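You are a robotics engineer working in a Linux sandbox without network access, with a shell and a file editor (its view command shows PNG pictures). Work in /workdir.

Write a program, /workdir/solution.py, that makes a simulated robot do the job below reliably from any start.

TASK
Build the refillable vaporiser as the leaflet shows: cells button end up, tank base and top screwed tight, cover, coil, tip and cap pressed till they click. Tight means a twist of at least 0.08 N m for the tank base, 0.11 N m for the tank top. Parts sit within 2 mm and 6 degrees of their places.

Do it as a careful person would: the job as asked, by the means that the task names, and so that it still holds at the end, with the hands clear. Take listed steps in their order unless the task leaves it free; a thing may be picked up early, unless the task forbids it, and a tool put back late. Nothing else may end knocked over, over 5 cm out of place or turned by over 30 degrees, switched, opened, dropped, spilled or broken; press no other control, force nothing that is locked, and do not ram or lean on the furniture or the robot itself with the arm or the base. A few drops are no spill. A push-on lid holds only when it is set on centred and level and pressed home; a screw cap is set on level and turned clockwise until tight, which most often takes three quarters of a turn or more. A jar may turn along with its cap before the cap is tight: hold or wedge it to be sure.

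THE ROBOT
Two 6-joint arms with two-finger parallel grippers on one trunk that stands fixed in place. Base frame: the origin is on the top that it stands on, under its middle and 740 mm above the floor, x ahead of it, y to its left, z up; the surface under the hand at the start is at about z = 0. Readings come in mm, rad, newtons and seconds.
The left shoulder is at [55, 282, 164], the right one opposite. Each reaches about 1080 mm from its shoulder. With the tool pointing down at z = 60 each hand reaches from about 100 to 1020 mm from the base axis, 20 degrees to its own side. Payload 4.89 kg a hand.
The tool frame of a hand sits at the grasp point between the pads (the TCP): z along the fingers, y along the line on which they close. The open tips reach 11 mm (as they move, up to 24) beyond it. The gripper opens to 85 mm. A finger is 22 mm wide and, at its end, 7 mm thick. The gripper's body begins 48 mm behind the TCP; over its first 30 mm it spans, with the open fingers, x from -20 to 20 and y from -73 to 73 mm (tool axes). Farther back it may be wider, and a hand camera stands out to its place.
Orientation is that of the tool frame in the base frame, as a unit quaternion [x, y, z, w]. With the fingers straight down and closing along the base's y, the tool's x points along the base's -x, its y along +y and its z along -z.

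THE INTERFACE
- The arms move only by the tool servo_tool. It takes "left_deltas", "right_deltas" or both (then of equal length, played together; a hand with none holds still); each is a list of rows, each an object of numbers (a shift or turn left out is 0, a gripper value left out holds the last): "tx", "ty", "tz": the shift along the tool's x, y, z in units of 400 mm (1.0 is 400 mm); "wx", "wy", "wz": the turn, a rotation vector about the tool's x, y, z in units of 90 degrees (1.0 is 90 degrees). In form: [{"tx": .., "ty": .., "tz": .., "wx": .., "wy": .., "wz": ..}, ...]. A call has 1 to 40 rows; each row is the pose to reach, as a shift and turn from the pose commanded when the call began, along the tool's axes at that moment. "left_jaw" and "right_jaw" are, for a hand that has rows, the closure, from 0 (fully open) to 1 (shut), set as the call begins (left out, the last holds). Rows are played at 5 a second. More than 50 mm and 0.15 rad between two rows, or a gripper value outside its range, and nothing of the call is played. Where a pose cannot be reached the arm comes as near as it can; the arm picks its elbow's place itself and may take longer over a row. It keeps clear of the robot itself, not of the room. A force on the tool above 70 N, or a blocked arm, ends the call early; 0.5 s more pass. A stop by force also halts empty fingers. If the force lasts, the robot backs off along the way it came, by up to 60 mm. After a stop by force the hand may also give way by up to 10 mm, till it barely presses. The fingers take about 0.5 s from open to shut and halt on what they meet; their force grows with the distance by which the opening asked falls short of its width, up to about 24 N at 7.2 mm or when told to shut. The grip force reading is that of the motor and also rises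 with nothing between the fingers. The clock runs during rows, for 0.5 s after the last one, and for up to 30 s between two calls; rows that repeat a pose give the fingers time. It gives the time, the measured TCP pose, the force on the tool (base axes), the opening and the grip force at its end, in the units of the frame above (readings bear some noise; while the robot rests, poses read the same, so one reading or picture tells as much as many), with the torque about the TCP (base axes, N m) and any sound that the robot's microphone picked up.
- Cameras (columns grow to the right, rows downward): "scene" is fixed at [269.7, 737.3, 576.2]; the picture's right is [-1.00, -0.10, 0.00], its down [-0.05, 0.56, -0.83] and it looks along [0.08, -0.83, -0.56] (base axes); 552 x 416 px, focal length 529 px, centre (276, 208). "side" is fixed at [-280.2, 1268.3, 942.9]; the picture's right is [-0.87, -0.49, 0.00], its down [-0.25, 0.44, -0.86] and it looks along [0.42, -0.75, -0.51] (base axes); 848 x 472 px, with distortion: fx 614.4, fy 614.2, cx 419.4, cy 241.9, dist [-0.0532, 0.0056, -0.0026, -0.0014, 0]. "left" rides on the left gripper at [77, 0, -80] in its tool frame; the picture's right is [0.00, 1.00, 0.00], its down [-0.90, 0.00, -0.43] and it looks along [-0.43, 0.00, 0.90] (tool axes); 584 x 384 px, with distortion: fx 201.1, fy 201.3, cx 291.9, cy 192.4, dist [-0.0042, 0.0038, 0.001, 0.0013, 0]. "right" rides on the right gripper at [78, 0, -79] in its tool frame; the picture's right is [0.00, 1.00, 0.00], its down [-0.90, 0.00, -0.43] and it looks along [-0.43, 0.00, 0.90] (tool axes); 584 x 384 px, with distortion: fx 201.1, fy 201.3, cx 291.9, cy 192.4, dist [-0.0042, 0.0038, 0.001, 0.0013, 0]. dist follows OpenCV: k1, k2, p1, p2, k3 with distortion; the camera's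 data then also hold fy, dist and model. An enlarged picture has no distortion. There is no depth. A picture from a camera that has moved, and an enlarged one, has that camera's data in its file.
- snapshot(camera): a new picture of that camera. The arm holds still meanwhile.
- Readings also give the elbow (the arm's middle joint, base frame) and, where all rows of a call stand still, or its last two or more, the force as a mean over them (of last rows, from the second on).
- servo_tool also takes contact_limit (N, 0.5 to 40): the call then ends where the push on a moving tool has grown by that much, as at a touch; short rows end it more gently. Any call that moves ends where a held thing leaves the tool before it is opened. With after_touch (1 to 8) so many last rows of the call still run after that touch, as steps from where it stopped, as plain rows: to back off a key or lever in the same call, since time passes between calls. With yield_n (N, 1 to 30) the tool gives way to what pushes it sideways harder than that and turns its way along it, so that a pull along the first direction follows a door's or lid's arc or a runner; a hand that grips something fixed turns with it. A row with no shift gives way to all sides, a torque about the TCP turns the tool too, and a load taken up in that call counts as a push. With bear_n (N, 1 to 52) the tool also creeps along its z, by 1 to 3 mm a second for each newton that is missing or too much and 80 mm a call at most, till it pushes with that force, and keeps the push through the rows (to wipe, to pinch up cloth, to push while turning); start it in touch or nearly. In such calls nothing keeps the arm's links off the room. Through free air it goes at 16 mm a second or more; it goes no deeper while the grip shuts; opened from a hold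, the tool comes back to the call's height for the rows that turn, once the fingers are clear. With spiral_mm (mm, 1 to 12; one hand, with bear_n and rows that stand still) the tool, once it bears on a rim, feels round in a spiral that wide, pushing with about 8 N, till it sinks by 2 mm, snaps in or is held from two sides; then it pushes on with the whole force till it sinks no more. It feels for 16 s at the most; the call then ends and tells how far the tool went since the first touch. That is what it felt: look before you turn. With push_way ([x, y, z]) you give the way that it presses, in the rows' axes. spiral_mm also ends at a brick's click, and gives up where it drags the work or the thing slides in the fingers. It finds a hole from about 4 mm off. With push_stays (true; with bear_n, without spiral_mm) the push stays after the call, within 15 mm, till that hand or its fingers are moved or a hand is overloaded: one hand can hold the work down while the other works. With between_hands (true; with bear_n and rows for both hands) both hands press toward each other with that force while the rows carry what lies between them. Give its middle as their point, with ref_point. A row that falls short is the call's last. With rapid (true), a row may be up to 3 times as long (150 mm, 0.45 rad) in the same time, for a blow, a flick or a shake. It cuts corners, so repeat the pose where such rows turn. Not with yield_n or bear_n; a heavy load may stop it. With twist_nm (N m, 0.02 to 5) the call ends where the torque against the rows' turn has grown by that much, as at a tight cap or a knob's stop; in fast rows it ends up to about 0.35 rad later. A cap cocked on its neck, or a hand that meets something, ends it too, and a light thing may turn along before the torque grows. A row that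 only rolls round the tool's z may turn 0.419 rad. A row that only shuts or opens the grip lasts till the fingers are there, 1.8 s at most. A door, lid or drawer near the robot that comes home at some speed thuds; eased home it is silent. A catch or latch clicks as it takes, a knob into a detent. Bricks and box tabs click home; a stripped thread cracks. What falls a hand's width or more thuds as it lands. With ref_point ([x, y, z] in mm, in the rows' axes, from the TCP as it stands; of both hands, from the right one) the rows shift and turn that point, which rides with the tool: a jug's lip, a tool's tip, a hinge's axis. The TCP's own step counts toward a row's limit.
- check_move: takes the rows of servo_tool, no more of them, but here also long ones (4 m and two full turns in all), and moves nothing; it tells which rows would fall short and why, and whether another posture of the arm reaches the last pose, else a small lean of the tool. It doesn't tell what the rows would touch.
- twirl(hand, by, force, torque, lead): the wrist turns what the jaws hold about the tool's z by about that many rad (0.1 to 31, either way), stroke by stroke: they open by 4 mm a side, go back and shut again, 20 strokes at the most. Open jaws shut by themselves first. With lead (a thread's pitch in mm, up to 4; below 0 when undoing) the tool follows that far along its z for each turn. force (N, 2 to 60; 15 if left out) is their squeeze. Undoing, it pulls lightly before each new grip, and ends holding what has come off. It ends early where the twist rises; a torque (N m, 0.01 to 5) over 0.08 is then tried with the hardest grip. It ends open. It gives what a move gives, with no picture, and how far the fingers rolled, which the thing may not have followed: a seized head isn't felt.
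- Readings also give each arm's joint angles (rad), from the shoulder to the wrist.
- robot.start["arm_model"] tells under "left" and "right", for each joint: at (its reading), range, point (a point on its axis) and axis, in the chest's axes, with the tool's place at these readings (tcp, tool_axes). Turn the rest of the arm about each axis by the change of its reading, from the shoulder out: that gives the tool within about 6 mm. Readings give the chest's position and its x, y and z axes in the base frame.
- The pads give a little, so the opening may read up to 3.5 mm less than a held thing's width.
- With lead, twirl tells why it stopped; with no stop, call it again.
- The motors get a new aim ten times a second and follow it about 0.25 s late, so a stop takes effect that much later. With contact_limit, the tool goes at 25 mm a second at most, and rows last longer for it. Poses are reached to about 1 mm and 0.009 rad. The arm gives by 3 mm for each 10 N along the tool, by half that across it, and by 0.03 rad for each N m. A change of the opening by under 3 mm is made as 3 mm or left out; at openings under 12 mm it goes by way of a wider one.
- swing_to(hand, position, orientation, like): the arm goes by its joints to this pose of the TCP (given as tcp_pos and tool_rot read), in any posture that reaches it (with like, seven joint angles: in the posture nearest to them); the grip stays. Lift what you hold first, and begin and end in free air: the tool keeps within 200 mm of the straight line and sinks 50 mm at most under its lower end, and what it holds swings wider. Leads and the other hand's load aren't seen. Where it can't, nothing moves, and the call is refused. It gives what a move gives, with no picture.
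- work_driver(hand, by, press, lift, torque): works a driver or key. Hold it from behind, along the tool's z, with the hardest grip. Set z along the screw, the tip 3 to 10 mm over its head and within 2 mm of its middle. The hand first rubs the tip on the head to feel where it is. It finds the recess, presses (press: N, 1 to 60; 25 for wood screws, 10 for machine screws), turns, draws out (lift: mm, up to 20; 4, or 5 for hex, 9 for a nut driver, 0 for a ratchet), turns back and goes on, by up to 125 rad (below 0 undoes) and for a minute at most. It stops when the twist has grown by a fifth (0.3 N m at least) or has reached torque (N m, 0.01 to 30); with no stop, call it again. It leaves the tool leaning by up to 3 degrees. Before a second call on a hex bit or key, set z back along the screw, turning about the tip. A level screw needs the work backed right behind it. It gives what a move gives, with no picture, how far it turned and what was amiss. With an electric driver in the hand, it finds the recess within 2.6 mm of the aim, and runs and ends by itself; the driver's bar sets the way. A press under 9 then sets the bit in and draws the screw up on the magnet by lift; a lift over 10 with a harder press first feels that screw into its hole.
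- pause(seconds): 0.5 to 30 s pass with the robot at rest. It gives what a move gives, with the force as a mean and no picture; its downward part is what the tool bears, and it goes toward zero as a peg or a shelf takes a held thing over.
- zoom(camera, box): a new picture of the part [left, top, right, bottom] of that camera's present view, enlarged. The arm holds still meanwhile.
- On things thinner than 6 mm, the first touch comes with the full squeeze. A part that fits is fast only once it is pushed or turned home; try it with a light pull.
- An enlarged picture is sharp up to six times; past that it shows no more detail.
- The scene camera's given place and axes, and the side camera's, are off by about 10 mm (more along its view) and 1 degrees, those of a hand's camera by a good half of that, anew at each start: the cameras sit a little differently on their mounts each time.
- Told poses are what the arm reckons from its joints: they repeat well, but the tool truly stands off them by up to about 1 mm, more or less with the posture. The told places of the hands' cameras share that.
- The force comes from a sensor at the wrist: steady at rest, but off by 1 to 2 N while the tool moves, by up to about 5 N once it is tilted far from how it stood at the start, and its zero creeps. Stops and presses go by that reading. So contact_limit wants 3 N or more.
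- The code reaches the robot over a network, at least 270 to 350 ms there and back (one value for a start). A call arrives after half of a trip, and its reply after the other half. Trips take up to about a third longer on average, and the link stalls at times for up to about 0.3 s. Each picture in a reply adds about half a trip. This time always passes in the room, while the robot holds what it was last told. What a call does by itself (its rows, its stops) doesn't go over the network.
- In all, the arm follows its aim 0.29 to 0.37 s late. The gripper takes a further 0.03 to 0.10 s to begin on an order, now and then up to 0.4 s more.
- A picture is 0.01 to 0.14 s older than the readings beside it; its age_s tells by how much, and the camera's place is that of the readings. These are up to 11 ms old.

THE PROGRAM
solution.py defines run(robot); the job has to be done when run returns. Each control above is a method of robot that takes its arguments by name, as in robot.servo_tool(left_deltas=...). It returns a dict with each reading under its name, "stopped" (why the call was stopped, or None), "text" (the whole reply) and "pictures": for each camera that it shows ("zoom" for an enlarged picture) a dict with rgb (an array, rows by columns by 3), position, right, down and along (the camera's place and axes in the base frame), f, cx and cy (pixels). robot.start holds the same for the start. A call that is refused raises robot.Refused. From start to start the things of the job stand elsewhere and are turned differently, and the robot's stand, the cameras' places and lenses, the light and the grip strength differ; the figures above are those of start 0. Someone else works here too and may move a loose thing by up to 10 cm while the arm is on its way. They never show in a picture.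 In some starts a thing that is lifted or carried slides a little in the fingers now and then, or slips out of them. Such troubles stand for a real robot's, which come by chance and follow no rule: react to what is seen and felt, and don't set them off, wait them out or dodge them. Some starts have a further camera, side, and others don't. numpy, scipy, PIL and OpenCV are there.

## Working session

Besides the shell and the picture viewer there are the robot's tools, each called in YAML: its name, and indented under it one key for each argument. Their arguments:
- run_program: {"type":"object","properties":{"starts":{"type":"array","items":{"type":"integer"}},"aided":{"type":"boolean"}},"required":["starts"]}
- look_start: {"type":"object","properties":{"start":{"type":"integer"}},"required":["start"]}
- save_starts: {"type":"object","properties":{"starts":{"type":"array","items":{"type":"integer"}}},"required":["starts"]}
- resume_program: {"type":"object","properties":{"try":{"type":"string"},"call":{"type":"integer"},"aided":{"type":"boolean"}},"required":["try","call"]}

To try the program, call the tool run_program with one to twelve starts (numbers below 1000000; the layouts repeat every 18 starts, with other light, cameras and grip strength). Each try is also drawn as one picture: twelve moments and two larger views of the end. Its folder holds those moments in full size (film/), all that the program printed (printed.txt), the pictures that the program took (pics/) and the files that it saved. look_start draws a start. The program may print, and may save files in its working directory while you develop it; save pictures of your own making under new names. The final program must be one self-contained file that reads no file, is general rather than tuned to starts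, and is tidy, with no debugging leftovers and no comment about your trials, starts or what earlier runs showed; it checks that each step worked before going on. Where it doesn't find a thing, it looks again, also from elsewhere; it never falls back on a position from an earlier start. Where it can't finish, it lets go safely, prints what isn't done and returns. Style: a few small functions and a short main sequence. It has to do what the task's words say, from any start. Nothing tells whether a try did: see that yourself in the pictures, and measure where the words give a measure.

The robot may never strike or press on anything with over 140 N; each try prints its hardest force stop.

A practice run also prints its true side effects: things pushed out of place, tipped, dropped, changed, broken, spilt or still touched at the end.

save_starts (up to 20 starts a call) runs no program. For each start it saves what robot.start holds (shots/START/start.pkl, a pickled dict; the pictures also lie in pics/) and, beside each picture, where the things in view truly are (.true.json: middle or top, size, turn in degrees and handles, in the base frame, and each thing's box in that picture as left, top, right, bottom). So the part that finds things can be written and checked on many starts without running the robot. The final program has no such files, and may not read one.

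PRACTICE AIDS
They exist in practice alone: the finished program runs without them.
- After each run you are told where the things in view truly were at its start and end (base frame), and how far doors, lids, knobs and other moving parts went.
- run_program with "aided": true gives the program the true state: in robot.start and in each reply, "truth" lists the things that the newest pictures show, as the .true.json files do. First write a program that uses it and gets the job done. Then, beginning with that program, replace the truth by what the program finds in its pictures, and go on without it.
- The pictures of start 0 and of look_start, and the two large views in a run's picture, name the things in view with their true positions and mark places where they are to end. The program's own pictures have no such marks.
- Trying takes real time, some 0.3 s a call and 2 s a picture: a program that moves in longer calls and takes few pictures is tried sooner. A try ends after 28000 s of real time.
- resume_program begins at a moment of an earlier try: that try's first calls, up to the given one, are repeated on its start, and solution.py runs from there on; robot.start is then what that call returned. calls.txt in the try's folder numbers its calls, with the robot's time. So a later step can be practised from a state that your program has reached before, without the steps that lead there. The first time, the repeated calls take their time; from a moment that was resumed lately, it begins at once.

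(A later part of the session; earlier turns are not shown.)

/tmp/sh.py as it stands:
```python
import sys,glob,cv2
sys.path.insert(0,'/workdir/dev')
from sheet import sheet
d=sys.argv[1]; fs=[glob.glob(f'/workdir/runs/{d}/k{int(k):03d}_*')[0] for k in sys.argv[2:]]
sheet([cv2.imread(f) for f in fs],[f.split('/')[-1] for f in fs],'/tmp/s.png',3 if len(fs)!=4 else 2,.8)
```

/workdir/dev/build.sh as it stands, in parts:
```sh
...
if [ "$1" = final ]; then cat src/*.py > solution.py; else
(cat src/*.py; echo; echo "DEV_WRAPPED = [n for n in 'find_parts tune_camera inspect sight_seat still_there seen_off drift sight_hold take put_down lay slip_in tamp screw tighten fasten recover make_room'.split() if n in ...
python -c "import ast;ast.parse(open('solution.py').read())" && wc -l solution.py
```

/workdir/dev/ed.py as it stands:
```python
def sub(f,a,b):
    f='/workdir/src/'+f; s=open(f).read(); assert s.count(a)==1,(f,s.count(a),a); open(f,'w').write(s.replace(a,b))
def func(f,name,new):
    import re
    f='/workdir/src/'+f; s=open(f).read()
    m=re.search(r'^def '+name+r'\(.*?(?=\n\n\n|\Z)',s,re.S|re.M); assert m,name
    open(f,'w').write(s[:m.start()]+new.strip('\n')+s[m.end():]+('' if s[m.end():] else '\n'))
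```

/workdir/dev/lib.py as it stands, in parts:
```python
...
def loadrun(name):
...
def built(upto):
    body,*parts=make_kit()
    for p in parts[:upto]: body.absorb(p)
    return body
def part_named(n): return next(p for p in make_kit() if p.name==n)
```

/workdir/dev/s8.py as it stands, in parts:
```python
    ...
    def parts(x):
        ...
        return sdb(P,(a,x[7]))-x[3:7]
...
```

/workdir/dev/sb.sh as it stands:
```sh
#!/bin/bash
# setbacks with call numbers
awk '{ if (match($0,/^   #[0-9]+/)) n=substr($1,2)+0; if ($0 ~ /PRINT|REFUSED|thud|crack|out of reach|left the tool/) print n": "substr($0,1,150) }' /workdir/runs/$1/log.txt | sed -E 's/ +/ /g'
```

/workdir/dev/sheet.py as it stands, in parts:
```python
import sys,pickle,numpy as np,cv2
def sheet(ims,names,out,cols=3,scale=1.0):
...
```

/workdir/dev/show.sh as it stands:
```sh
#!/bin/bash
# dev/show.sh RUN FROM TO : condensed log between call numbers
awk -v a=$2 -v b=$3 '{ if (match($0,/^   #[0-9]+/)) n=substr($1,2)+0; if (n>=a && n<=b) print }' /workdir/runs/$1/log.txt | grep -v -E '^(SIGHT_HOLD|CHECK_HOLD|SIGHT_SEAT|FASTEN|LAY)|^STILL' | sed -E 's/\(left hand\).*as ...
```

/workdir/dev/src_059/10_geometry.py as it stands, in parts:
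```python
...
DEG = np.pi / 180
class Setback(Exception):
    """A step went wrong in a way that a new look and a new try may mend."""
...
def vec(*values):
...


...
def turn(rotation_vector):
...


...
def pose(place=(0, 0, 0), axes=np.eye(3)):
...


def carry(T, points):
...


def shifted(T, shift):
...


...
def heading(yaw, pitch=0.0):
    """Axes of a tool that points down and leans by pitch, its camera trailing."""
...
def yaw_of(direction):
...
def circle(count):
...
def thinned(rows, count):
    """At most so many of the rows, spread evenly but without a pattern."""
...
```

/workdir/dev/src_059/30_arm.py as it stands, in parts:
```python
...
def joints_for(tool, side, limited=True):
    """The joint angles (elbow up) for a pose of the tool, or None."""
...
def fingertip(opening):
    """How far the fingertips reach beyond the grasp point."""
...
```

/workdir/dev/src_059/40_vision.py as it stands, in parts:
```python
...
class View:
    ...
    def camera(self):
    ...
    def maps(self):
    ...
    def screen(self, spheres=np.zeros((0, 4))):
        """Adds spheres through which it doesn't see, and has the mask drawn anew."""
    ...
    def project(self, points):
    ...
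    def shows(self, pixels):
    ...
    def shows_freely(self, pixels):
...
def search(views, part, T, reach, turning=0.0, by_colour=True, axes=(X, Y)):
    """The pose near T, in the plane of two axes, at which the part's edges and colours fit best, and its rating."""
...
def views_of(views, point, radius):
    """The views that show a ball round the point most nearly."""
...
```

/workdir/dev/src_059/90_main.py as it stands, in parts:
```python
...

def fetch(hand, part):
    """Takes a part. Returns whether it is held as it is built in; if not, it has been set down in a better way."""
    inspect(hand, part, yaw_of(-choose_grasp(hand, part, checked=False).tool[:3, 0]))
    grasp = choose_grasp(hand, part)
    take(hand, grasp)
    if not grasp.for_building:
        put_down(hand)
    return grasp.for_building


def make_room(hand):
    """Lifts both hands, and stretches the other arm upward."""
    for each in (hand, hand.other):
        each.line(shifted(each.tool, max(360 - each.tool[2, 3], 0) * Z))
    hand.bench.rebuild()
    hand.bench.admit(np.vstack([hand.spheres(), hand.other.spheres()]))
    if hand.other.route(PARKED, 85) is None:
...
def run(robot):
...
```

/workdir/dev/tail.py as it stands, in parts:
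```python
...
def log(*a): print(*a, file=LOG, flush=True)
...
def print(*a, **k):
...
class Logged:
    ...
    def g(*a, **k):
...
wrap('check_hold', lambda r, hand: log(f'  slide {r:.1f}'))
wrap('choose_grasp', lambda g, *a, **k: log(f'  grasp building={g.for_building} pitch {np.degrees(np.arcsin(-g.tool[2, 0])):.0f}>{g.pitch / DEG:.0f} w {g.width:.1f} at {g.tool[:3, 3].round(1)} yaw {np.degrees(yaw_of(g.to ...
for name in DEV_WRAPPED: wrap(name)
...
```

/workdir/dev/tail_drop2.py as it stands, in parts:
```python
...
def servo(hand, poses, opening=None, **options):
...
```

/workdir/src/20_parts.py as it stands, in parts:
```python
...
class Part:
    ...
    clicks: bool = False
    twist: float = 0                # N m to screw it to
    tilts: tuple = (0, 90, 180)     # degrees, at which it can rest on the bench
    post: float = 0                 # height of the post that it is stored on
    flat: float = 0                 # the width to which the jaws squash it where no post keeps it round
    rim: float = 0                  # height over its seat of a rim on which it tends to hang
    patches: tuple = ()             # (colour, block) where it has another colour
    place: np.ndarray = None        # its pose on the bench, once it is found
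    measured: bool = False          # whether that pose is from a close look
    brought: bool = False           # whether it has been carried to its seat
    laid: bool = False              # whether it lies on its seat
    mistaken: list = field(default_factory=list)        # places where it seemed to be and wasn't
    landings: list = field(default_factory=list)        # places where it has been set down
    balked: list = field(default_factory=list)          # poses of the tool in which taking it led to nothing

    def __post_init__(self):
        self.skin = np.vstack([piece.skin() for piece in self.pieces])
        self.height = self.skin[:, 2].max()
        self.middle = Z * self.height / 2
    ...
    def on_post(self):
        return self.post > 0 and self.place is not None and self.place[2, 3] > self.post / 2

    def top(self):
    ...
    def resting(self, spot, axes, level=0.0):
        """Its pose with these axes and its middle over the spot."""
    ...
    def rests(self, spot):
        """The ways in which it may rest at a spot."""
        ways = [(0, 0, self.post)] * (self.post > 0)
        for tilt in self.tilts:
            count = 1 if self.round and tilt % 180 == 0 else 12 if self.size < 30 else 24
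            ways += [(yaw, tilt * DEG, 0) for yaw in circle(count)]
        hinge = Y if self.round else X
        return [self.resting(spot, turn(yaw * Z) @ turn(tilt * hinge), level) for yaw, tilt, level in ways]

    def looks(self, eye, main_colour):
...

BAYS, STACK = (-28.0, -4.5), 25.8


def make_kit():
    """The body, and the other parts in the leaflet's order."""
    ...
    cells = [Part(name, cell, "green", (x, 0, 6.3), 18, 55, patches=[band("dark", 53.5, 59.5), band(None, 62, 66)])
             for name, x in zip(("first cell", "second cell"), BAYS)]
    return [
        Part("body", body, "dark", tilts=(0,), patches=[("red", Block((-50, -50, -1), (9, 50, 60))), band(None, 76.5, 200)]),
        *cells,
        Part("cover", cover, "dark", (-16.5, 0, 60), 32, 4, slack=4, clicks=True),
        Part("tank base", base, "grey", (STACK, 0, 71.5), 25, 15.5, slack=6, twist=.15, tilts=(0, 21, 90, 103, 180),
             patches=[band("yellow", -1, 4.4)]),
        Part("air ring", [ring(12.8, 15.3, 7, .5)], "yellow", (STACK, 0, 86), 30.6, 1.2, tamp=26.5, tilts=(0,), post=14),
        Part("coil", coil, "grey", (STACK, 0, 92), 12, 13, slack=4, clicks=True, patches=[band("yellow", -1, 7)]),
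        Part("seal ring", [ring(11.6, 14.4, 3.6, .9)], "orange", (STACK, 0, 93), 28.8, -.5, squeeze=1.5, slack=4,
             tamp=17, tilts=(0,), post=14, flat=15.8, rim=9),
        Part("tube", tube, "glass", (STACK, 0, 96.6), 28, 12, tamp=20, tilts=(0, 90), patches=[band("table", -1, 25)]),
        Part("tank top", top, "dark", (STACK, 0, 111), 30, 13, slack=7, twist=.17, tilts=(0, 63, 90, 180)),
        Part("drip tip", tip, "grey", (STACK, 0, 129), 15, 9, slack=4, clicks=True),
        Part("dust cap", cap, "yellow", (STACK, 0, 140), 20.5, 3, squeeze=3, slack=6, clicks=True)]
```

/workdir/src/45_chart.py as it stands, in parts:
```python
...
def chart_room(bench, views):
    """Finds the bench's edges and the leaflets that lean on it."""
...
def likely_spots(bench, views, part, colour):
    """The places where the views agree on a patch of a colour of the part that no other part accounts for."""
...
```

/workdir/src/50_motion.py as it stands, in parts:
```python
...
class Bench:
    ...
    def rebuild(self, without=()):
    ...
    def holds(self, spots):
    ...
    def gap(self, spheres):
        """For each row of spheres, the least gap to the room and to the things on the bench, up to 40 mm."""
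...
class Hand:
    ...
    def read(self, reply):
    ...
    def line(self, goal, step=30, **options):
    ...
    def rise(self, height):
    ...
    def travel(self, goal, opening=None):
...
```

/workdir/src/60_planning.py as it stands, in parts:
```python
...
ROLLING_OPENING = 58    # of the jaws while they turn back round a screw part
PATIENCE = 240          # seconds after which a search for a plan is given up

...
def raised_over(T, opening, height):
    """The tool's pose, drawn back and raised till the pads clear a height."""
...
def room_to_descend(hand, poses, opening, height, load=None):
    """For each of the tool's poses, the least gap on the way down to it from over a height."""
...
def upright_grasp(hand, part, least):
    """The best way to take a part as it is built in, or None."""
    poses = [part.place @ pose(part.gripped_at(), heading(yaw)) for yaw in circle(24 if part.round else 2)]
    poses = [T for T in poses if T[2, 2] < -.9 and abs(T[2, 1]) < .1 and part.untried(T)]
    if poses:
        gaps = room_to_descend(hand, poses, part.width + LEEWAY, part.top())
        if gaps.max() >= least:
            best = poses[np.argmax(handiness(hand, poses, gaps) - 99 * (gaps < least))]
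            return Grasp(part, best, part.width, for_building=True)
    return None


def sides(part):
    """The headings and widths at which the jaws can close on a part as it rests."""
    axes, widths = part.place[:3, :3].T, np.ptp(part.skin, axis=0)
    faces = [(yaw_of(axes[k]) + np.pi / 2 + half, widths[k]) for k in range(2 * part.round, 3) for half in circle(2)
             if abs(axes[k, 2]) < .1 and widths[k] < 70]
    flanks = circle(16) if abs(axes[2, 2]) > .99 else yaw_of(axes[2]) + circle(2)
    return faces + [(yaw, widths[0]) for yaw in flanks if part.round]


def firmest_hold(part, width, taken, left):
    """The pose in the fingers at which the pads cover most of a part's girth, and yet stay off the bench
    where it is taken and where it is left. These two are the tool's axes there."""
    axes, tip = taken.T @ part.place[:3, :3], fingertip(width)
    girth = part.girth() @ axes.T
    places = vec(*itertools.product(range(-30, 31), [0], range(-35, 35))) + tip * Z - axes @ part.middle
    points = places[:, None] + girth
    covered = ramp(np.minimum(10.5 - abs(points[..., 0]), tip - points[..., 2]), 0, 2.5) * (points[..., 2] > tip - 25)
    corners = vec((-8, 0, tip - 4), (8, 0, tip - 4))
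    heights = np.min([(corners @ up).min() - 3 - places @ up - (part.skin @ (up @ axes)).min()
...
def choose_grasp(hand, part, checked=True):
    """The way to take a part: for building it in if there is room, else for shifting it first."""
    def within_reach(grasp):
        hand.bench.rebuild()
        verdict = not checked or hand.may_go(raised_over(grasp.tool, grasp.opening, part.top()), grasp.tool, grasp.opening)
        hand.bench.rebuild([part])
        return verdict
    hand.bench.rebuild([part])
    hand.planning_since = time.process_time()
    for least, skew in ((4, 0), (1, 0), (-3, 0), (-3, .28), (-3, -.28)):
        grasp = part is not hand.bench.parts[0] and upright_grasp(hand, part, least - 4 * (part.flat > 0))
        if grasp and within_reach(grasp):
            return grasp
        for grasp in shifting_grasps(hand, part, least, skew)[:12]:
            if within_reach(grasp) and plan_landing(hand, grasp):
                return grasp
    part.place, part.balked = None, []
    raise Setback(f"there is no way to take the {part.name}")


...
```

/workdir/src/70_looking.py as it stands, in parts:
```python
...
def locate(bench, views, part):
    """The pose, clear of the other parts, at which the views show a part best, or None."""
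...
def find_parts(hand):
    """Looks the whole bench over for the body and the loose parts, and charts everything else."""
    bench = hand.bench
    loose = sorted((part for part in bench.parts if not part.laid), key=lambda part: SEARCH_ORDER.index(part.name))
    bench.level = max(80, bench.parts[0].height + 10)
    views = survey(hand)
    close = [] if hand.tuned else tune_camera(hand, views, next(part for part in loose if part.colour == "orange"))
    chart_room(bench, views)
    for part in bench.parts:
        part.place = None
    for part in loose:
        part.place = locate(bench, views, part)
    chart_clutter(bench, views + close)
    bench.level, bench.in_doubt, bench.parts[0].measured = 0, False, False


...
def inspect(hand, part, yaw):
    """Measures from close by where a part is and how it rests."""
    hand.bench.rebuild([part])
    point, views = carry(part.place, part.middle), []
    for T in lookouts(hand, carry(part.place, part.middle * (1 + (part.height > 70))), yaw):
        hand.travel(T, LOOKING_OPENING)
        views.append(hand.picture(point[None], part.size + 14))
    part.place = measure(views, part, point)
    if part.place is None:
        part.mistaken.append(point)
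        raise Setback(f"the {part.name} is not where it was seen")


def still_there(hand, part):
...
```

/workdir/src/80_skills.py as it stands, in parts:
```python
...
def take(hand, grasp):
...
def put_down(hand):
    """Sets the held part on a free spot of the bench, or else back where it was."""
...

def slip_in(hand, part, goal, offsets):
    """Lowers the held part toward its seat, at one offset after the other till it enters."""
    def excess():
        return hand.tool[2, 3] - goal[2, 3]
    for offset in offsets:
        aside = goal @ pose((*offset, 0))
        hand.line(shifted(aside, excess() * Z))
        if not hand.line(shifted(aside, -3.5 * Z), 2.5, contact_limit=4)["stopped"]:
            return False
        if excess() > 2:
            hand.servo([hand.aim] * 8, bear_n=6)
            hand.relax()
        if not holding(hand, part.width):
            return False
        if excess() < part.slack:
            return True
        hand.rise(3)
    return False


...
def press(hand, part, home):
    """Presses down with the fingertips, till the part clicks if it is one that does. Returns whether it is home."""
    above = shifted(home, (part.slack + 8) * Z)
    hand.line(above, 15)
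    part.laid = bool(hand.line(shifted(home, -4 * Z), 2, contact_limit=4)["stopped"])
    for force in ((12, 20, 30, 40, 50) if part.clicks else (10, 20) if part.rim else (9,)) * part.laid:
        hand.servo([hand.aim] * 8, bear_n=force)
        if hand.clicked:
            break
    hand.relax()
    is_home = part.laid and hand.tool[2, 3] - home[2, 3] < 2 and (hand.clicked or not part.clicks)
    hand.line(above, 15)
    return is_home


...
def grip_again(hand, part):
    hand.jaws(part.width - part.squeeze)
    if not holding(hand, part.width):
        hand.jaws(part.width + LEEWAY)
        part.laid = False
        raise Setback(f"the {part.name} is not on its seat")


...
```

```bash
cd /workdir; for s in 131 129; do echo == $s; bash dev/sb.sh 060_start$s | cut -c1-110; done; bash dev/show.sh 060_start131 170 330 | grep -E 'grasp|measure k.*base|contact|identify (tank base|drip|air)|PRINT' | cut -c1-190
```

```text
== 131
174: #174 t331 l3 jaw=37 p 274.5 -61.4 243 F 0.2 0.3 0.5 Tz 0.0 w 36.7 0.1 heard: thud
174: PRINT DROP tank base [274.5 -61.4 243. ]
174: PRINT Setback: TEST dropped the tank base
224: PRINT Setback: the fingers met something on their way to the tank base
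275: PRINT Setback: the fingers met something on their way to the tank base
326: PRINT Setback: the fingers met something on their way to the tank base
377: PRINT Setback: the fingers met something on their way to the tank base
428: PRINT Setback: the fingers met something on their way to the tank base
430: PRINT Not done: tank base, air ring, coil, seal ring, tube, tank top, drip tip, dust cap
== 129
81: #81 t158 l4 p 467.9 135.3 103.4 F 0.6 -0.4 -0.5 Tz 0.02 w 8.7 0.0 stopped in row 4 the held thing left the
81: PRINT Setback: the first cell has slipped out
224: #224 t438 l3 jaw=37 p 344.4 -28.3 147.1 F 0.4 -0.1 0.9 Tz 0.05 w 36.8 0.1 heard: thud
224: PRINT DROP tank base [344.4 -28.3 147.1]
224: PRINT Setback: TEST dropped the tank base
233: PRINT Setback: the tank base is not on its seat
278: PRINT Setback: the tank base is not where it was seen
326: PRINT Setback: the tank base is not on its seat
332: PRINT Setback: there is no way to take the tank base
379: PRINT Setback: the tank base is not on its seat
385: PRINT Setback: there is no way to take the tank base
417: PRINT Not done: tank base, air ring, coil, seal ring, tube, tank top, drip tip, dust cap
PRINT DROP tank base [274.5 -61.4 243. ]
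PRINT Setback: TEST dropped the tank base
 identify air ring 0.21 [ 232.3 -170.1 14. ] yaw 0.0 (vs truth@210 [0.3 1.9 2.5] tilt 34 yaw -98.0)
 identify drip tip 0.33 [302.5 -96.7 7.5] yaw 30.0 z[0.866, 0.5, 0.0] (vs truth@210 [ 0. -0.2 -0.5] tilt 90 yaw -61.0)
 identify tank base 0.16 [294.9 -68.5 17.8] yaw 56.6 z[-0.537, -0.813, -0.225] (vs truth@210 [0.7 0.1 0.3] tilt 102 yaw 138.0)
 grasp building=False pitch -55>35 w 30.0 at [280.4 -90.5 23.6] yaw -123
 identify tank base 0.13 [295.5 -68.8 17.8] yaw 53.5 z[-0.58, -0.783, -0.225] (vs truth@220 [0.7 0.3 0.3] tilt 102 yaw 138.0)
 measure k[47, 48] tank base 103:0.45 103:0.45 0:0.24 90:0.28 21:0.25 103:0.35 90:0.28 21:0.26 [295.4 -68.8 17.8] yaw 54.1 z[-0.572, -0.789, -0.225] (vs truth@220 [0.7 0.
 grasp building=False pitch 35>-55 w 30.0 at [281.7 -87.7 30. ] yaw 54
 #224 t444 l9 contact=5 p 280.8 -90.5 34.3 F -1.5 0.2 5.1 Tz -0.1 w 42.4 0.4 stopped in row 9 changed by as much as was asked
PRINT Setback: the fingers met something on their way to the tank base
 identify air ring 0.23 [ 231.8 -170. 14. ] yaw 0.0 (vs truth@261 [-0.2 2. 2.5] tilt 34 yaw -98.0)
 identify drip tip 0.30 [302.6 -96.8 7.5] yaw 30.0 z[0.866, 0.5, 0.0] (vs truth@261 [ 0.2 -0.3 -0.5] tilt 90 yaw -62.0)
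 identify tank base 0.17 [295.6 -69.1 17.8] yaw 52.8 z[-0.589, -0.776, -0.225] (vs truth@261 [0.6 0.1 0.3] tilt 102 yaw 138.0)
 grasp building=False pitch 0>0 w 30.0 at [288.4 -78.6 32.1] yaw -127
 identify tank base 0.12 [295.8 -69. 17.8] yaw 53.5 z[-0.58, -0.783, -0.225] (vs truth@271 [0.9 0.1 0.3] tilt 102 yaw 138.0)
 measure k[55, 56] tank base 103:0.44 103:0.46 90:0.26 0:0.22 21:0.25 90:0.26 103:0.34 21:0.22 [295.6 -69. 17.8] yaw 53.4 z[-0.581, -0.782, -0.225] (vs truth@271 [0.8 0. 
 grasp building=False pitch 0>0 w 30.0 at [288.6 -78.6 32.1] yaw -127
 #275 t556 l8 contact=5 p 289.3 -78.6 37.2 F 0.1 -0.3 1.5 w 42.4 0.4 stopped in row 8 changed by as much as was asked
PRINT Setback: the fingers met something on their way to the tank base
 identify air ring 0.26 [ 231.9 -170.6 14. ] yaw 0.0 (vs truth@312 [-0.1 1.4 2.5] tilt 34 yaw -98.0)
 identify drip tip 0.34 [303.6 -97.3 7.5] yaw 30.0 z[0.866, 0.5, 0.0] (vs truth@312 [0.1 0.2 0.5] tilt 90 yaw -62.0)
 identify tank base 0.15 [296. -69.2 17.8] yaw 53.5 z[-0.58, -0.783, -0.225] (vs truth@312 [ 1.2 -0.2 0.3] tilt 102 yaw 138.0)
 grasp building=False pitch -0>0 w 30.0 at [289. -78.8 32.1] yaw 53
 identify tank base 0.15 [296. -68.8 17.8] yaw 54.8 z[-0.561, -0.797, -0.225] (vs truth@322 [1.4 0.1 0.3] tilt 102 yaw 138.0)
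 measure k[63, 64] tank base 103:0.42 103:0.41 0:0.27 21:0.29 90:0.26 21:0.26 21:0.25 90:0.29 [295.9 -68.6 17.8] yaw 55.5 z[-0.552, -0.803, -0.225] (vs truth@322 [1.5 0.1
 grasp building=False pitch 0>0 w 30.0 at [289.2 -78.4 32.1] yaw 56
 #326 t670 l8 contact=5 p 289.2 -78.8 37.5 F -0.2 0.1 1.9 w 42.4 0.1 stopped in row 8 changed by as much as was asked
PRINT Setback: the fingers met something on their way to the tank base
```

```bash
cd /workdir; bash dev/show.sh 060_start129 205 425 | grep -E 'grasp|measure k.*base|contact|identify (tank base)|PRINT' | cut -c1-190; ls runs/060_start129 | grep inspect_tank_base; ls runs/060_start131 | grep -E 'tank_base' | sed -n 9,20p | tr '\n' ' '
```

```text
 grasp building=True pitch -0>0 w 25.0 at [304.3 138.5 39.6] yaw 0
 identify tank base 0.41 [303.7 138.5 0. ] yaw 0.0 (vs truth@214 [-0.3 0.5 0.2] tilt 0 yaw -164.0)
 measure k[47, 48] tank base 0:0.62 21:0.31 21:0.28 21:0.26 21:0.28 180:0.22 103:0.24 90:0.21 [304. 138.4 0. ] yaw 0.0 (vs truth@214 [0. 0.4 0.2] tilt 0 yaw -164.0)
 grasp building=True pitch -0>0 w 25.0 at [304. 138.4 39.6] yaw 0
 #218 t429 l6 contact=5 p 304.3 138.4 39.1 F 0.6 -0.3 0.7 w 37.3 0.1 
PRINT DROP tank base [344.4 -28.3 147.1]
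PRINT Setback: TEST dropped the tank base
 #230 t452 l9 contact=4 p 344.1 -28.5 114.2 F 0.2 -0.3 1.2 w 44.9 0.1 
PRINT Setback: the tank base is not on its seat
 identify tank base 0.11 [ 337.6 -255.9 17.8] yaw -86.9 z[-0.053, 0.973, -0.225] (vs truth@269 [ -6.2 -251. 0.3] tilt 103 yaw -149.0)
 grasp building=False pitch 35>35 w 30.0 at [ 337.7 -162. 26.8] yaw 68
 identify tank base 0.06 [ 338.8 -157.2 1.2] yaw 170.4 z[-0.353, 0.06, 0.934] (vs truth@279 [ -9.6 -166.3 1.4] tilt 103 yaw -149.0)
 measure k[59, 60] tank base 21:0.15 0:0.16 90:0.15 103:0.23 None 
PRINT Setback: the tank base is not where it was seen
 identify tank base 0.10 [401.6 459.7 0. ] yaw 0.0 (vs truth@315 [ 58.6 449.7 1.2] tilt 103 yaw -149.0)
 #323 t666 l9 contact=4 p 343.8 -28.3 114.2 F 0.2 -0.2 1.1 w 42.3 0.0 
PRINT Setback: the tank base is not on its seat
PRINT Setback: there is no way to take the tank base
 identify tank base 0.12 [403.2 461.2 0. ] yaw 0.0 (vs truth@368 [ 60.2 451.2 1.2] tilt 103 yaw -149.0)
 #376 t800 l9 contact=4 p 344.4 -28.2 113.6 F -0.3 0.1 0.7 w 42.3 0.0 
PRINT Setback: the tank base is not on its seat
PRINT Setback: there is no way to take the tank base
 identify tank base 0.10 [406.1 464.9 1.2] yaw -135.5 z[-0.255, -0.251, 0.934] (vs truth@421 [ 59.2 451.1 1.4] tilt 103 yaw -149.0)
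PRINT Not done: tank base, air ring, coil, seal ring, tube, tank top, drip tip, dust cap
k047_inspect_tank_base_212.jpg
k048_inspect_tank_base_214.jpg
k059_inspect_tank_base_277.jpg
k060_inspect_tank_base_279.jpg
k049_still_there_tank_base_223.jpg k050_still_there_tank_base_225.jpg k055_inspect_tank_base_269.jpg k056_inspect_tank_base_271.jpg k057_still_there_tank_base_274.jpg k058_still_there_tank_base_276.jpg k063_inspect_tank_base_320.jpg k064_inspect_tank_base_322.jpg k065_still_there_tank_base_325.jpg k066_still_there_tank_base_327.jpg k071_inspect_tank_base_371.jpg k072_inspect_tank_base_373.jpg 
```

```bash
cd /workdir; python3 /tmp/sh.py 060_start131 47 48 50 57 58 66; cp /tmp/s.png /tmp/s1.png; cat > /tmp/v.py <<'E'
exec(open('/workdir/dev/lib.py').read())
sys.path.insert(0,'/workdir/dev')
from sheet import sheet
ims=[];names=[]
for run,lo,hi,pt in(('060_start129',235,270,(343,10,14)),('060_start130',150,200,(200,0,25)),('060_start137',330,420,(73,-123,15))):
    b,L,V,fits=loadrun(run); pt=vec(*pt)
    vs=[V[n] for n in V.ns if lo<n<hi]; vs=sorted([v for v in vs if v.shows_freely(v.project(pt[None])).all()],key=lambda v:norm(v.camera[:3,3]-pt))[:4]
    for v in vs:
        c=v.project(pt); ims.append(cv2.resize(cv2.getRectSubPix(np.ascontiguousarray(v.rgb[:,:,::-1]),(160,110),tuple(map(float,c))),None,fx=2,fy=2)); names.append(f'{run[-3:]} {v.n}')
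sheet(ims,names,'/tmp/s.png',4,1)
E
python3 /tmp/v.py
```

```text
(no output)
```

View /tmp/s1.png

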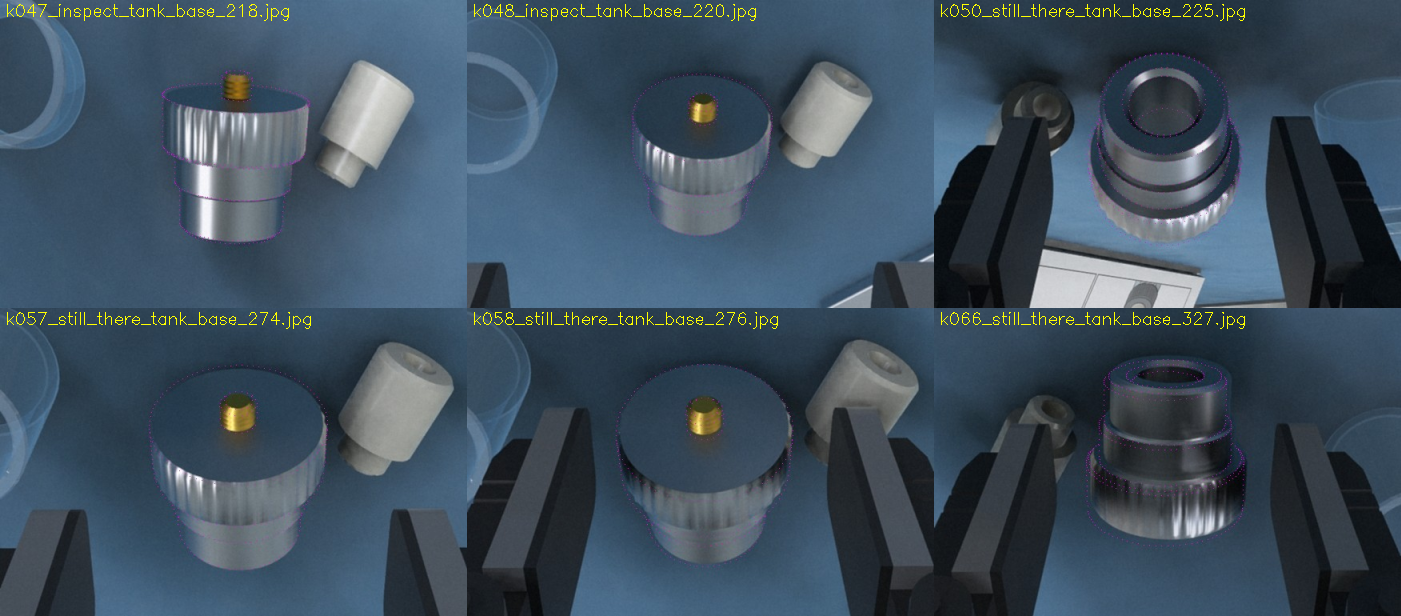

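View /tmp/s.png

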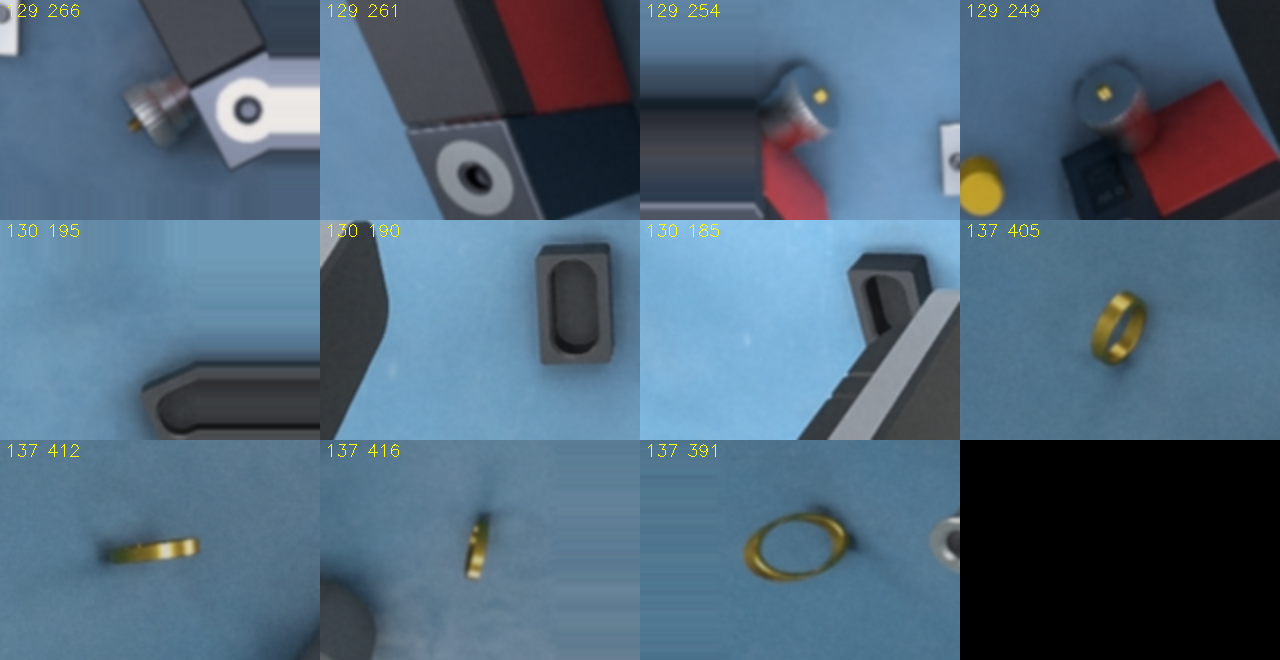

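```bash
cd /workdir; cat dev/tail_walk4.py | head -30; cat > /tmp/pz.py <<'E'
import glob,re,collections
exec(open('/workdir/dev/lib.py').read())
D=collections.defaultdict(list)
for d in sorted(glob.glob('/workdir/runs/05[189]*_start*')+glob.glob('/workdir/runs/060*')):
    L=open(d+'/log.txt').read().split('\n'); part=None
    for i,l in enumerate(L):
        if l.startswith('TAMP'): part=part_named(l[10:].split(' cpu')[0])
        elif not l.startswith('   #'): part=None
        elif part and 'contact=4' in l and 'stopped' in l:
            z=float(re.search(r' p \S+ \S+ (\S+)',l).group(1)); D[part.name].append(round(z-(part.seat[2]+(part.rim or part.height)+fingertip(part.tamp)),1))
for k,v in D.items(): v=sorted(v); print(k,len(v),[float(x) for x in v[:9]],float(v[len(v)//2]),float(v[-1]))
E
python3 /tmp/pz.py
```

```text
def _run(robot):
    body, *parts = make_kit(); bench = Bench([body, parts[8]]); bench.level = 0; bench.board_edge[:] = 520
    robot.start["pictures"] = {n: dict(rgb=np.zeros((384,584,3)), f=201.1, cx=292, cy=192) for n in ("left", "right")}
    hand, other = Hand(robot, "left", bench), Hand(robot, "right", bench); hand.other, other.other = other, hand
    hand.mount = np.array([[0.001337173158120736, -0.9024858840633518, -0.430717356318892, 74.65467815778028], [0.999995648439217, 7.41379469699134e-05, 0.002949170424830073, -8.45132407524373], [-0.002629652177584466, -0.4307194255776665, 0.9024820559764443, -81.34602088769859], [0.0, 0.0, 0.0, 1.0]])
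    for p in parts[:8]: body.absorb(p)
    body.place = pose((369, 110.7, 0), turn(64.4 * DEG * Z)); part = parts[8]
    hand.aim = hand.tool @ pose(3.7 * Z); STATE['in'] = ['x']
    ease_off(hand, part); screw(hand, body, part)
first cell 32 [-1.1, -1.0, -1.0, -0.9, -0.9, -0.9, -0.8, -0.8, -0.8] -0.6 0.2
second cell 32 [-1.2, -1.1, -0.9, -0.8, -0.8, -0.8, -0.8, -0.8, -0.8] -0.6 0.1
cover 31 [1.1, 1.2, 1.3, 1.3, 1.3, 1.3, 1.4, 1.4, 1.4] 1.5 2.4
tank base 29 [-0.7, -0.7, -0.4, -0.4, -0.3, -0.3, -0.3, -0.2, -0.2] -0.1 0.7
air ring 34 [-1.0, -1.0, -0.9, -0.9, -0.9, -0.8, -0.7, -0.7, -0.7] -0.5 10.5
coil 28 [0.7, 0.8, 0.8, 0.9, 0.9, 0.9, 0.9, 0.9, 1.0] 1.1 2.0
seal ring 60 [-0.7, -0.6, -0.5, -0.4, -0.4, -0.4, -0.4, -0.3, -0.3] 0.1 5.4
tube 27 [-0.2, -0.0, -0.0, 0.1, 0.1, 0.1, 0.1, 0.1, 0.1] 0.3 1.3
tank top 25 [-0.7, -0.6, -0.6, -0.5, -0.5, -0.4, -0.3, -0.3, -0.3] -0.1 0.7
drip tip 25 [0.5, 0.6, 0.7, 0.7, 0.8, 0.8, 0.8, 0.9, 0.9] 1.0 1.7
dust cap 36 [-3.1, 0.6, 0.6, 0.7, 0.7, 0.8, 0.9, 0.9, 0.9] 1.2 10.9
```

```bash
cd /workdir; cat > /tmp/e.py <<'E'
import sys; sys.path.insert(0,'dev')
from ed import sub, func
sub('20_parts.py','''        ways = [(0, 0, self.post)] * (self.post > 0)
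        for tilt in self.tilts:
            count = 1 if self.round and tilt % 180 == 0 else 12 if self.size < 30 else 24
            ways += [(yaw, tilt * DEG, 0) for yaw in circle(count)]
        hinge = Y if self.round else X
        return [self.resting(spot, turn(yaw * Z) @ turn(tilt * hinge), level) for yaw, tilt, level in ways]
''','''        ways = [(tilt * Y, 0) for tilt in self.tilts] + [(90 * X, 0)] * (not self.round and 90 in self.tilts)
        if self.post:
            ways += [(0 * Y, self.post)] + [(35 * Y, POST_PLATE)] * self.upset
        return [self.resting(spot, turn(yaw * Z) @ turn(tilt * DEG), level) for tilt, level in ways
                for yaw in circle(1 if self.round and tilt[1] % 180 == 0 else 12 if self.size < 30 else 24)]
''')
sub('20_parts.py','''        return self.post > 0 and self.place is not None and self.place[2, 3] > self.post / 2
''','''        return self.post > 0 and self.place is not None and self.place[2, 3] > self.post / 2 and self.place[2, 2] > .5
''')
sub('20_parts.py','''    measured: bool = False          # whether that pose is from a close look
''','''    measured: bool = False          # whether that pose is from a close look
    upset: bool = False             # whether something may have knocked it
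''')
sub('20_parts.py','''BAYS, STACK = (-28.0, -4.5), 25.8
''','''BAYS, STACK = (-28.0, -4.5), 25.8      # x of the cells and of the tank in the body's frame
POST_PLATE = 4                         # thickness of the plate that bears the posts
''')
sub('20_parts.py','''tamp=26.5, tilts=(0,), post=14)''','''tamp=26.5, tilts=(0, 90), post=14)''')
sub('70_looking.py','''    views = survey(hand)
    close =''','''    views = survey(hand)
    for part in loose:
        part.upset = hand.tuned
    close =''')
sub('70_looking.py','''        part.place = locate(bench, views, part)
    chart_clutter''','''        part.place = locate(bench, views, part)
        for view in views if part is bench.parts[0] and part.place is not None else ():
            view.screen(np.insert(carry(part.place, thinned(part.skin, 700)), 3, 1, axis=1))
    chart_clutter''')
sub('70_looking.py','''        raise Setback(f"the {part.name} is not where it was seen")
''','''        raise Setback(f"the {part.name} is not where it was seen")
    part.brought = False
''')
sub('60_planning.py','''    """The way to take a part: for building it in if there is room, else for shifting it first."""''','''    """The way to take a part: for building it in if there is room, else for shifting it first; or None."""''')
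sub('60_planning.py','''    hand.bench.rebuild([part])
    hand.planning_since = time.process_time()
    for least''','''    if part.on_post() and part.place[2, 2] < .95:
        return None
    hand.bench.rebuild([part])
    hand.planning_since = time.process_time()
    for least''')
sub('60_planning.py','''    part.place, part.balked = None, []
    raise Setback(f"there is no way to take the {part.name}")
''','''    return None


def choose_drag(hand, part):
    """The tool's pose with shut fingertips on top of a part, and the shift that drags it into the open; or None."""
    hand.bench.rebuild([part])
    skin, axis = carry(part.place, part.skin), part.place[:3, 2]
    crest, raised = skin[skin[:, 2] > skin[:, 2].max() - 1.5].mean(0), thinned(skin[skin[:, 2] > POST_PLATE], 150)
    rolls = part.round and abs(axis[2]) < .95
    found = [(-np.inf, None)]
    for way in yaw_of(axis) + circle(1 if rolls and part.on_post() else 2 if rolls else 12):
        shift = turn(way * Z) @ X * DRAG
        room = [hand.bench.gap(np.c_[raised + k * shift, np.zeros(len(raised))]) for k in np.linspace(0, 1, 9)]
        poses = [pose(crest - fingertip(0) * axes[:, 2], axes) for yaw in way + circle(12) for pitch in (0, -.35, .35)
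                 for axes in [heading(yaw, pitch)]]
        gaps = np.min([room_to_descend(hand, [shifted(T, k * shift) for T in poses], 0, part.top()) for k in (0, .5, 1)], 0)
        merit = np.minimum(gaps, 8) + 0.1 * gaps - 10 * abs(vec(*[T[2, 0] for T in poses]))
        if gaps.max() > -2 and hand.bench.holds(crest + 2 * shift):
            found.append((merit.max() + room[-1] + 5 * min(min(room[1:]) - 4, 0), (poses[merit.argmax()], shift)))
    return max(found, key=lambda pair: pair[0])[1]
''')
sub('60_planning.py','''PATIENCE = 240 ''','''DRAG = 40               # how far a part is dragged that can't be gripped where it lies
PATIENCE = 240 ''')
sub('80_skills.py','''def slip_in(hand''','''def drag(hand, part, start, shift):
    """Bears on a part with shut fingertips and draws it along, step by step."""
    hand.travel(raised_over(start, 0, part.top()), 0)
    hand.line(shifted(start, -4 * Z), 2.5, contact_limit=4)
    for _ in range(5):
        hand.servo([hand.aim] * 6, bear_n=6)
        if hand.line(shifted(hand.aim, shift / 5), 2, contact_limit=12)["stopped"]:
            break
    hand.rise(40)
    part.place, part.balked = None, []


def slip_in(hand''')
sub('80_skills.py','''    part.laid = bool(hand.line(shifted(home, -4 * Z), 2, contact_limit=4)["stopped"])
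''','''    touched = hand.line(shifted(home, -4 * Z), 2, contact_limit=4)["stopped"]
    part.laid = part.brought = bool(touched) and hand.tool[2, 3] > home[2, 3] - 2.2
''')
sub('80_skills.py','''        part.laid = False
        raise Setback(f"the {part.name} is not on its seat")''','''        part.laid = part.brought = False
        raise Setback(f"the {part.name} is not on its seat")''')
func('90_main.py','fetch','''def fetch(hand, part):
    """Takes a part. Returns whether it is held as it is built in; if not, it has been moved to where that is easier."""
    grasp = choose_grasp(hand, part, checked=False)
    inspect(hand, part, yaw_of(-grasp.tool[:3, 0]) if grasp else 0)
    grasp = choose_grasp(hand, part)
    if part is not hand.bench.parts[0] and (grasp is None or len(part.balked) > 1) and (way := choose_drag(hand, part)):
        drag(hand, part, *way)
        return False
    if grasp is None:
        part.place, part.balked = None, []
        raise Setback(f"there is no way to take the {part.name}")
    take(hand, grasp)
    if not grasp.for_building:
        put_down(hand)
    return grasp.for_building
''')
E
python3 /tmp/e.py; sed -i "s/wrap('choose_grasp', lambda g, \*a, \*\*k: log(f/wrap('choose_drag', lambda r, *a: log('  drag plan', r and (r[0][:3, 3].round(1), r[0][:3, 2].round(2), r[0][:3, 0].round(2), r[1].round(1))))\nwrap('choose_grasp', lambda g, *a, **k: log('  grasp None') if g is None else log(f/" dev/tail.py; sed -i 's/take put_down/take drag put_down/' dev/build.sh; dev/build.sh
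cat > dev/rs.py <<'E'
# offline replay of a survey: python3 dev/rs.py RUN FROM TO BUILT [part to plan for]
exec(open('/workdir/dev/lib.py').read())
run,lo,hi,upto=sys.argv[1],*map(int,sys.argv[2:5])
b,L,V,fits=loadrun(run); views=[V[n] for n in V.ns if lo<n<hi and V[n].opening>80]; print(len(views))
b.parts=[built(upto)]+make_kit()[1+upto:]; L.tuned=True; L.opening=85
survey=lambda hand: views
_id=identify
def identify(v,p,s,r):
    out=_id(v,p,s,r); print(' ',p.name,[(round(float(x),2),carry(T,p.middle).round().tolist(),round(np.degrees(np.arccos(np.clip(T[2,2],-1,1))))) for T,x in out[:2] if T is not None]); return out
t=time.process_time(); find_parts(L); print('cpu',time.process_time()-t)
L.tool=L.aim=pose((300,0,250),heading(0)); L.joints=joints_for(L.tool,1)
for name in sys.argv[5:]:
    p=next(p for p in b.parts if p.name==name); t=time.process_time(); g=choose_grasp(L,p,False)
    print(name,'grasp',g and (g.for_building,g.tool[:3,3].round(),round(np.degrees(np.arcsin(-g.tool[2,0]))),round(g.pitch/DEG),g.width,round(g.gain,2)),time.process_time()-t)
    r=choose_drag(L,p); print(' drag',r and (r[0][:3,3].round(1),r[0][:3,2].round(2),r[0][:3,0].round(2),r[1].round(1)),time.process_time()-t)
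E
(python3 dev/rs.py 060_start129 233 270 3 'tank base' > /tmp/a.txt 2>&1 &  python3 dev/rs.py 060_start131 174 212 3 'tank base' 'air ring' > /tmp/b.txt 2>&1; wait); cat /tmp/a.txt /tmp/b.txt; for s in 130 137; do bash dev/sb.sh 060_start$s | cut -c1-90; done; grep -n -A1 FIND_PARTS runs/060_start13[07]/log.txt | grep '#' | cut -c1-50
```

```text
1906 solution.py
28
  body [(0.34, [366.0, -15.0, 38.0], 0), (0.12, [366.0, -16.0, 38.0], 0)]
  seal ring [(0.43, [333.0, -231.0, 16.0], 0), (0.22, [333.0, -231.0, 13.0], 35)]
  air ring [(0.44, [334.0, -179.0, 18.0], 0), (0.28, [333.0, -179.0, 15.0], 35)]
  dust cap [(0.55, [285.0, -34.0, 7.0], 0), (0.4, [285.0, -34.0, 7.0], 180)]
  coil [(0.16, [165.0, -202.0, 6.0], 90), (0.14, [166.0, -202.0, 6.0], 90)]
  drip tip [(0.31, [233.0, -216.0, 8.0], 90), (0.28, [233.0, -216.0, 8.0], 90)]
  tank top [(0.42, [478.0, 80.0, 12.0], 0), (0.22, [480.0, 75.0, 13.0], 63)]
  tank base [(0.11, [337.0, -241.0, 14.0], 103), (0.11, [340.0, -157.0, 15.0], 0)]
  tube [(0.25, [322.0, -370.0, 13.0], 0), (0.06, [383.0, 472.0, 14.0], 90)]
cpu 36.929159999
tank base grasp (False, array([ 338., -162.,   27.]), 35, 35, np.float64(30.0), np.float64(0.0)) 1.0836393499999986
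 drag (array([ 340.1, -148.4,   52.8]), array([-0.  , -0.34, -0.94]), array([-0.  , -0.94,  0.34]), array([ 0., 40.,  0.])) 4.703419779000001
28
  body [(0.4, [163.0, 196.0, 38.0], 0), (0.21, [163.0, 196.0, 38.0], 0)]
  seal ring [(0.55, [234.0, -231.0, 16.0], 0), (0.26, [234.0, -231.0, 13.0], 35)]
  air ring [(0.36, [232.0, -172.0, 15.0], 35), (0.24, [232.0, -172.0, 15.0], 35)]
  dust cap [(0.51, [134.0, -241.0, 7.0], 0), (0.38, [134.0, -241.0, 7.0], 180)]
  coil [(0.16, [139.0, -28.0, 6.0], 90), (0.14, [140.0, -28.0, 6.0], 90)]
  drip tip [(0.33, [312.0, -91.0, 8.0], 90), (0.22, [312.0, -91.0, 8.0], 90)]
  tank top [(0.37, [75.0, -55.0, 12.0], 0), (0.21, [72.0, -54.0, 12.0], 180)]
  tank base [(0.16, [287.0, -81.0, 14.0], 103), (0.14, [288.0, -86.0, 15.0], 0)]
  tube [(0.37, [256.0, -42.0, 13.0], 0), (0.09, [131.0, 202.0, 13.0], 0)]
cpu 42.028839668
tank base grasp (False, array([280., -91.,  24.]), -55, 35, np.float64(30.0), np.float64(1.57)) 0.5248896599999995
 drag (array([290.2, -75.7,  55.1]), array([ 0.,  0., -1.]), array([0.55, 0.83, 0.  ]), array([-22. , -33.4,   0. ])) 1.2167217800000003
air ring grasp None 1.9260000001963817e-05
 drag (array([ 236.1, -180.5,   50.3]), array([ 0.,  0., -1.]), array([ 0.99, -0.1 ,  0.  ]), array([-16.4,  36.5,   0. ])) 0.42146772899999974
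164: #164 t321 l3 jaw=44 p 357 4 144.1 F -0.4 -0.5 1 Tz 0.0 w 44.1 0.0 heard: thud
164: PRINT DROP cover [357. 4. 144.1]
164: PRINT Setback: TEST dropped the cover
176: PRINT Setback: the cover is not on its seat
242: PRINT Setback: the cover is not where it was seen
294: PRINT Setback: the cover is not on its seat
300: PRINT Setback: the cover is not where it was seen
352: PRINT Setback: the cover is not on its seat
358: PRINT Setback: the cover is not where it was seen
391: PRINT Not done: cover, tank base, air ring, coil, seal ring, tube, tank top, drip tip
128: PRINT Setback: the cover is not where it was seen
214: PRINT DROP tank base [328.3 -31.8 55. ]
214: PRINT Setback: TEST dropped the tank base
386: PRINT DROP air ring [ 337.2 -113.2 145.6]
386: PRINT Setback: TEST dropped the air ring
432: PRINT Setback: the air ring is not where it was seen
478: PRINT Setback: the air ring is not where it was seen
525: PRINT Setback: the air ring is not where it was seen
571: PRINT Setback: the air ring is not where it was seen
613: PRINT Not done: air ring, coil, seal ring, tube, tank top, drip tip, dust cap
runs/060_start130/log.txt-7-   #5 t22 l11 jaw=85 p
runs/060_start130/log.txt-232-   #178 t349 l15 jaw
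runs/060_start130/log.txt-305-   #245 t507 l17 jaw
runs/060_start130/log.txt-361-   #303 t631 l17 jaw
runs/060_start130/log.txt-417-   #361 t760 l13 jaw
runs/060_start137/log.txt-7-   #5 t19 l14 jaw=85 p
runs/060_start137/log.txt-155-   #131 t260 l11 jaw
runs/060_start137/log.txt-260-   #217 t434 l15 jaw
runs/060_start137/log.txt-523-   #389 t809 l16 jaw
runs/060_start137/log.txt-558-   #435 t906 l17 jaw
runs/060_start137/log.txt-593-   #481 t996 l16 jaw
runs/060_start137/log.txt-629-   #528 t1093 l25 ja
runs/060_start137/log.txt-664-   #574 t1184 l29 ja
```

```bash
cd /workdir; cat > /tmp/v.py <<'E'
exec(open('/workdir/dev/lib.py').read())
sys.path.insert(0,'/workdir/dev')
from sheet import sheet
b,L,V,fits=loadrun('060_start129'); views=[V[n] for n in V.ns if 233<n<270 and V[n].opening>80]
b.parts=[built(3)]+make_kit()[4:]; chart_room(b,views); body=b.parts[0]; body.place=locate(b,views,body); base=b.parts[1]
for view in views: view.screen(np.insert(carry(body.place, thinned(body.skin, 700)), 3, 1, axis=1))
for p in b.parts[2:]:
    if p.name!='tube': p.place=locate(b,views,p)
S=likely_spots(b,views,base,'grey'); pt=vec(343,10,14); d=norm(S[:,:2]-pt[:2],axis=1); print(len(S),d.argmin(),d.min())
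print([(round(float(x),2),carry(T,base.middle).round().tolist(),round(np.degrees(np.arccos(T[2,2])))) for T,x in identify(views,base,[pt],18)[:4]])
vs=[v for v in views if v.shows(v.project(pt[None])).all()]; ch=views_of(views,pt,base.size/2); ims=[];names=[]
for v in vs:
    c=tuple(map(float,v.project(pt))); cut=lambda im: cv2.resize(cv2.getRectSubPix(np.ascontiguousarray(im),(80,80),c),None,fx=2,fy=2)
    m=np.dstack([v.maps['grey'],v.maps['yellow'],np.uint8(120*(1-cv2.resize(v.unscreened,tuple(v.size.astype(int)))))])
    ims.append(np.hstack([cut(v.rgb[:,:,::-1]),cut(m)])); names.append(f'{v.n} {v in ch}')
sheet(ims,names,'/tmp/s.png',4,1)
E
python3 /tmp/v.py
```

```text
61 12 2.23606797749979
[(0.1, [342.0, 10.0, 14.0], 103), (0.09, [343.0, 9.0, 15.0], 90), (0.08, [342.0, 10.0, 15.0], 21), (0.08, [339.0, 11.0, 15.0], 0)]
```

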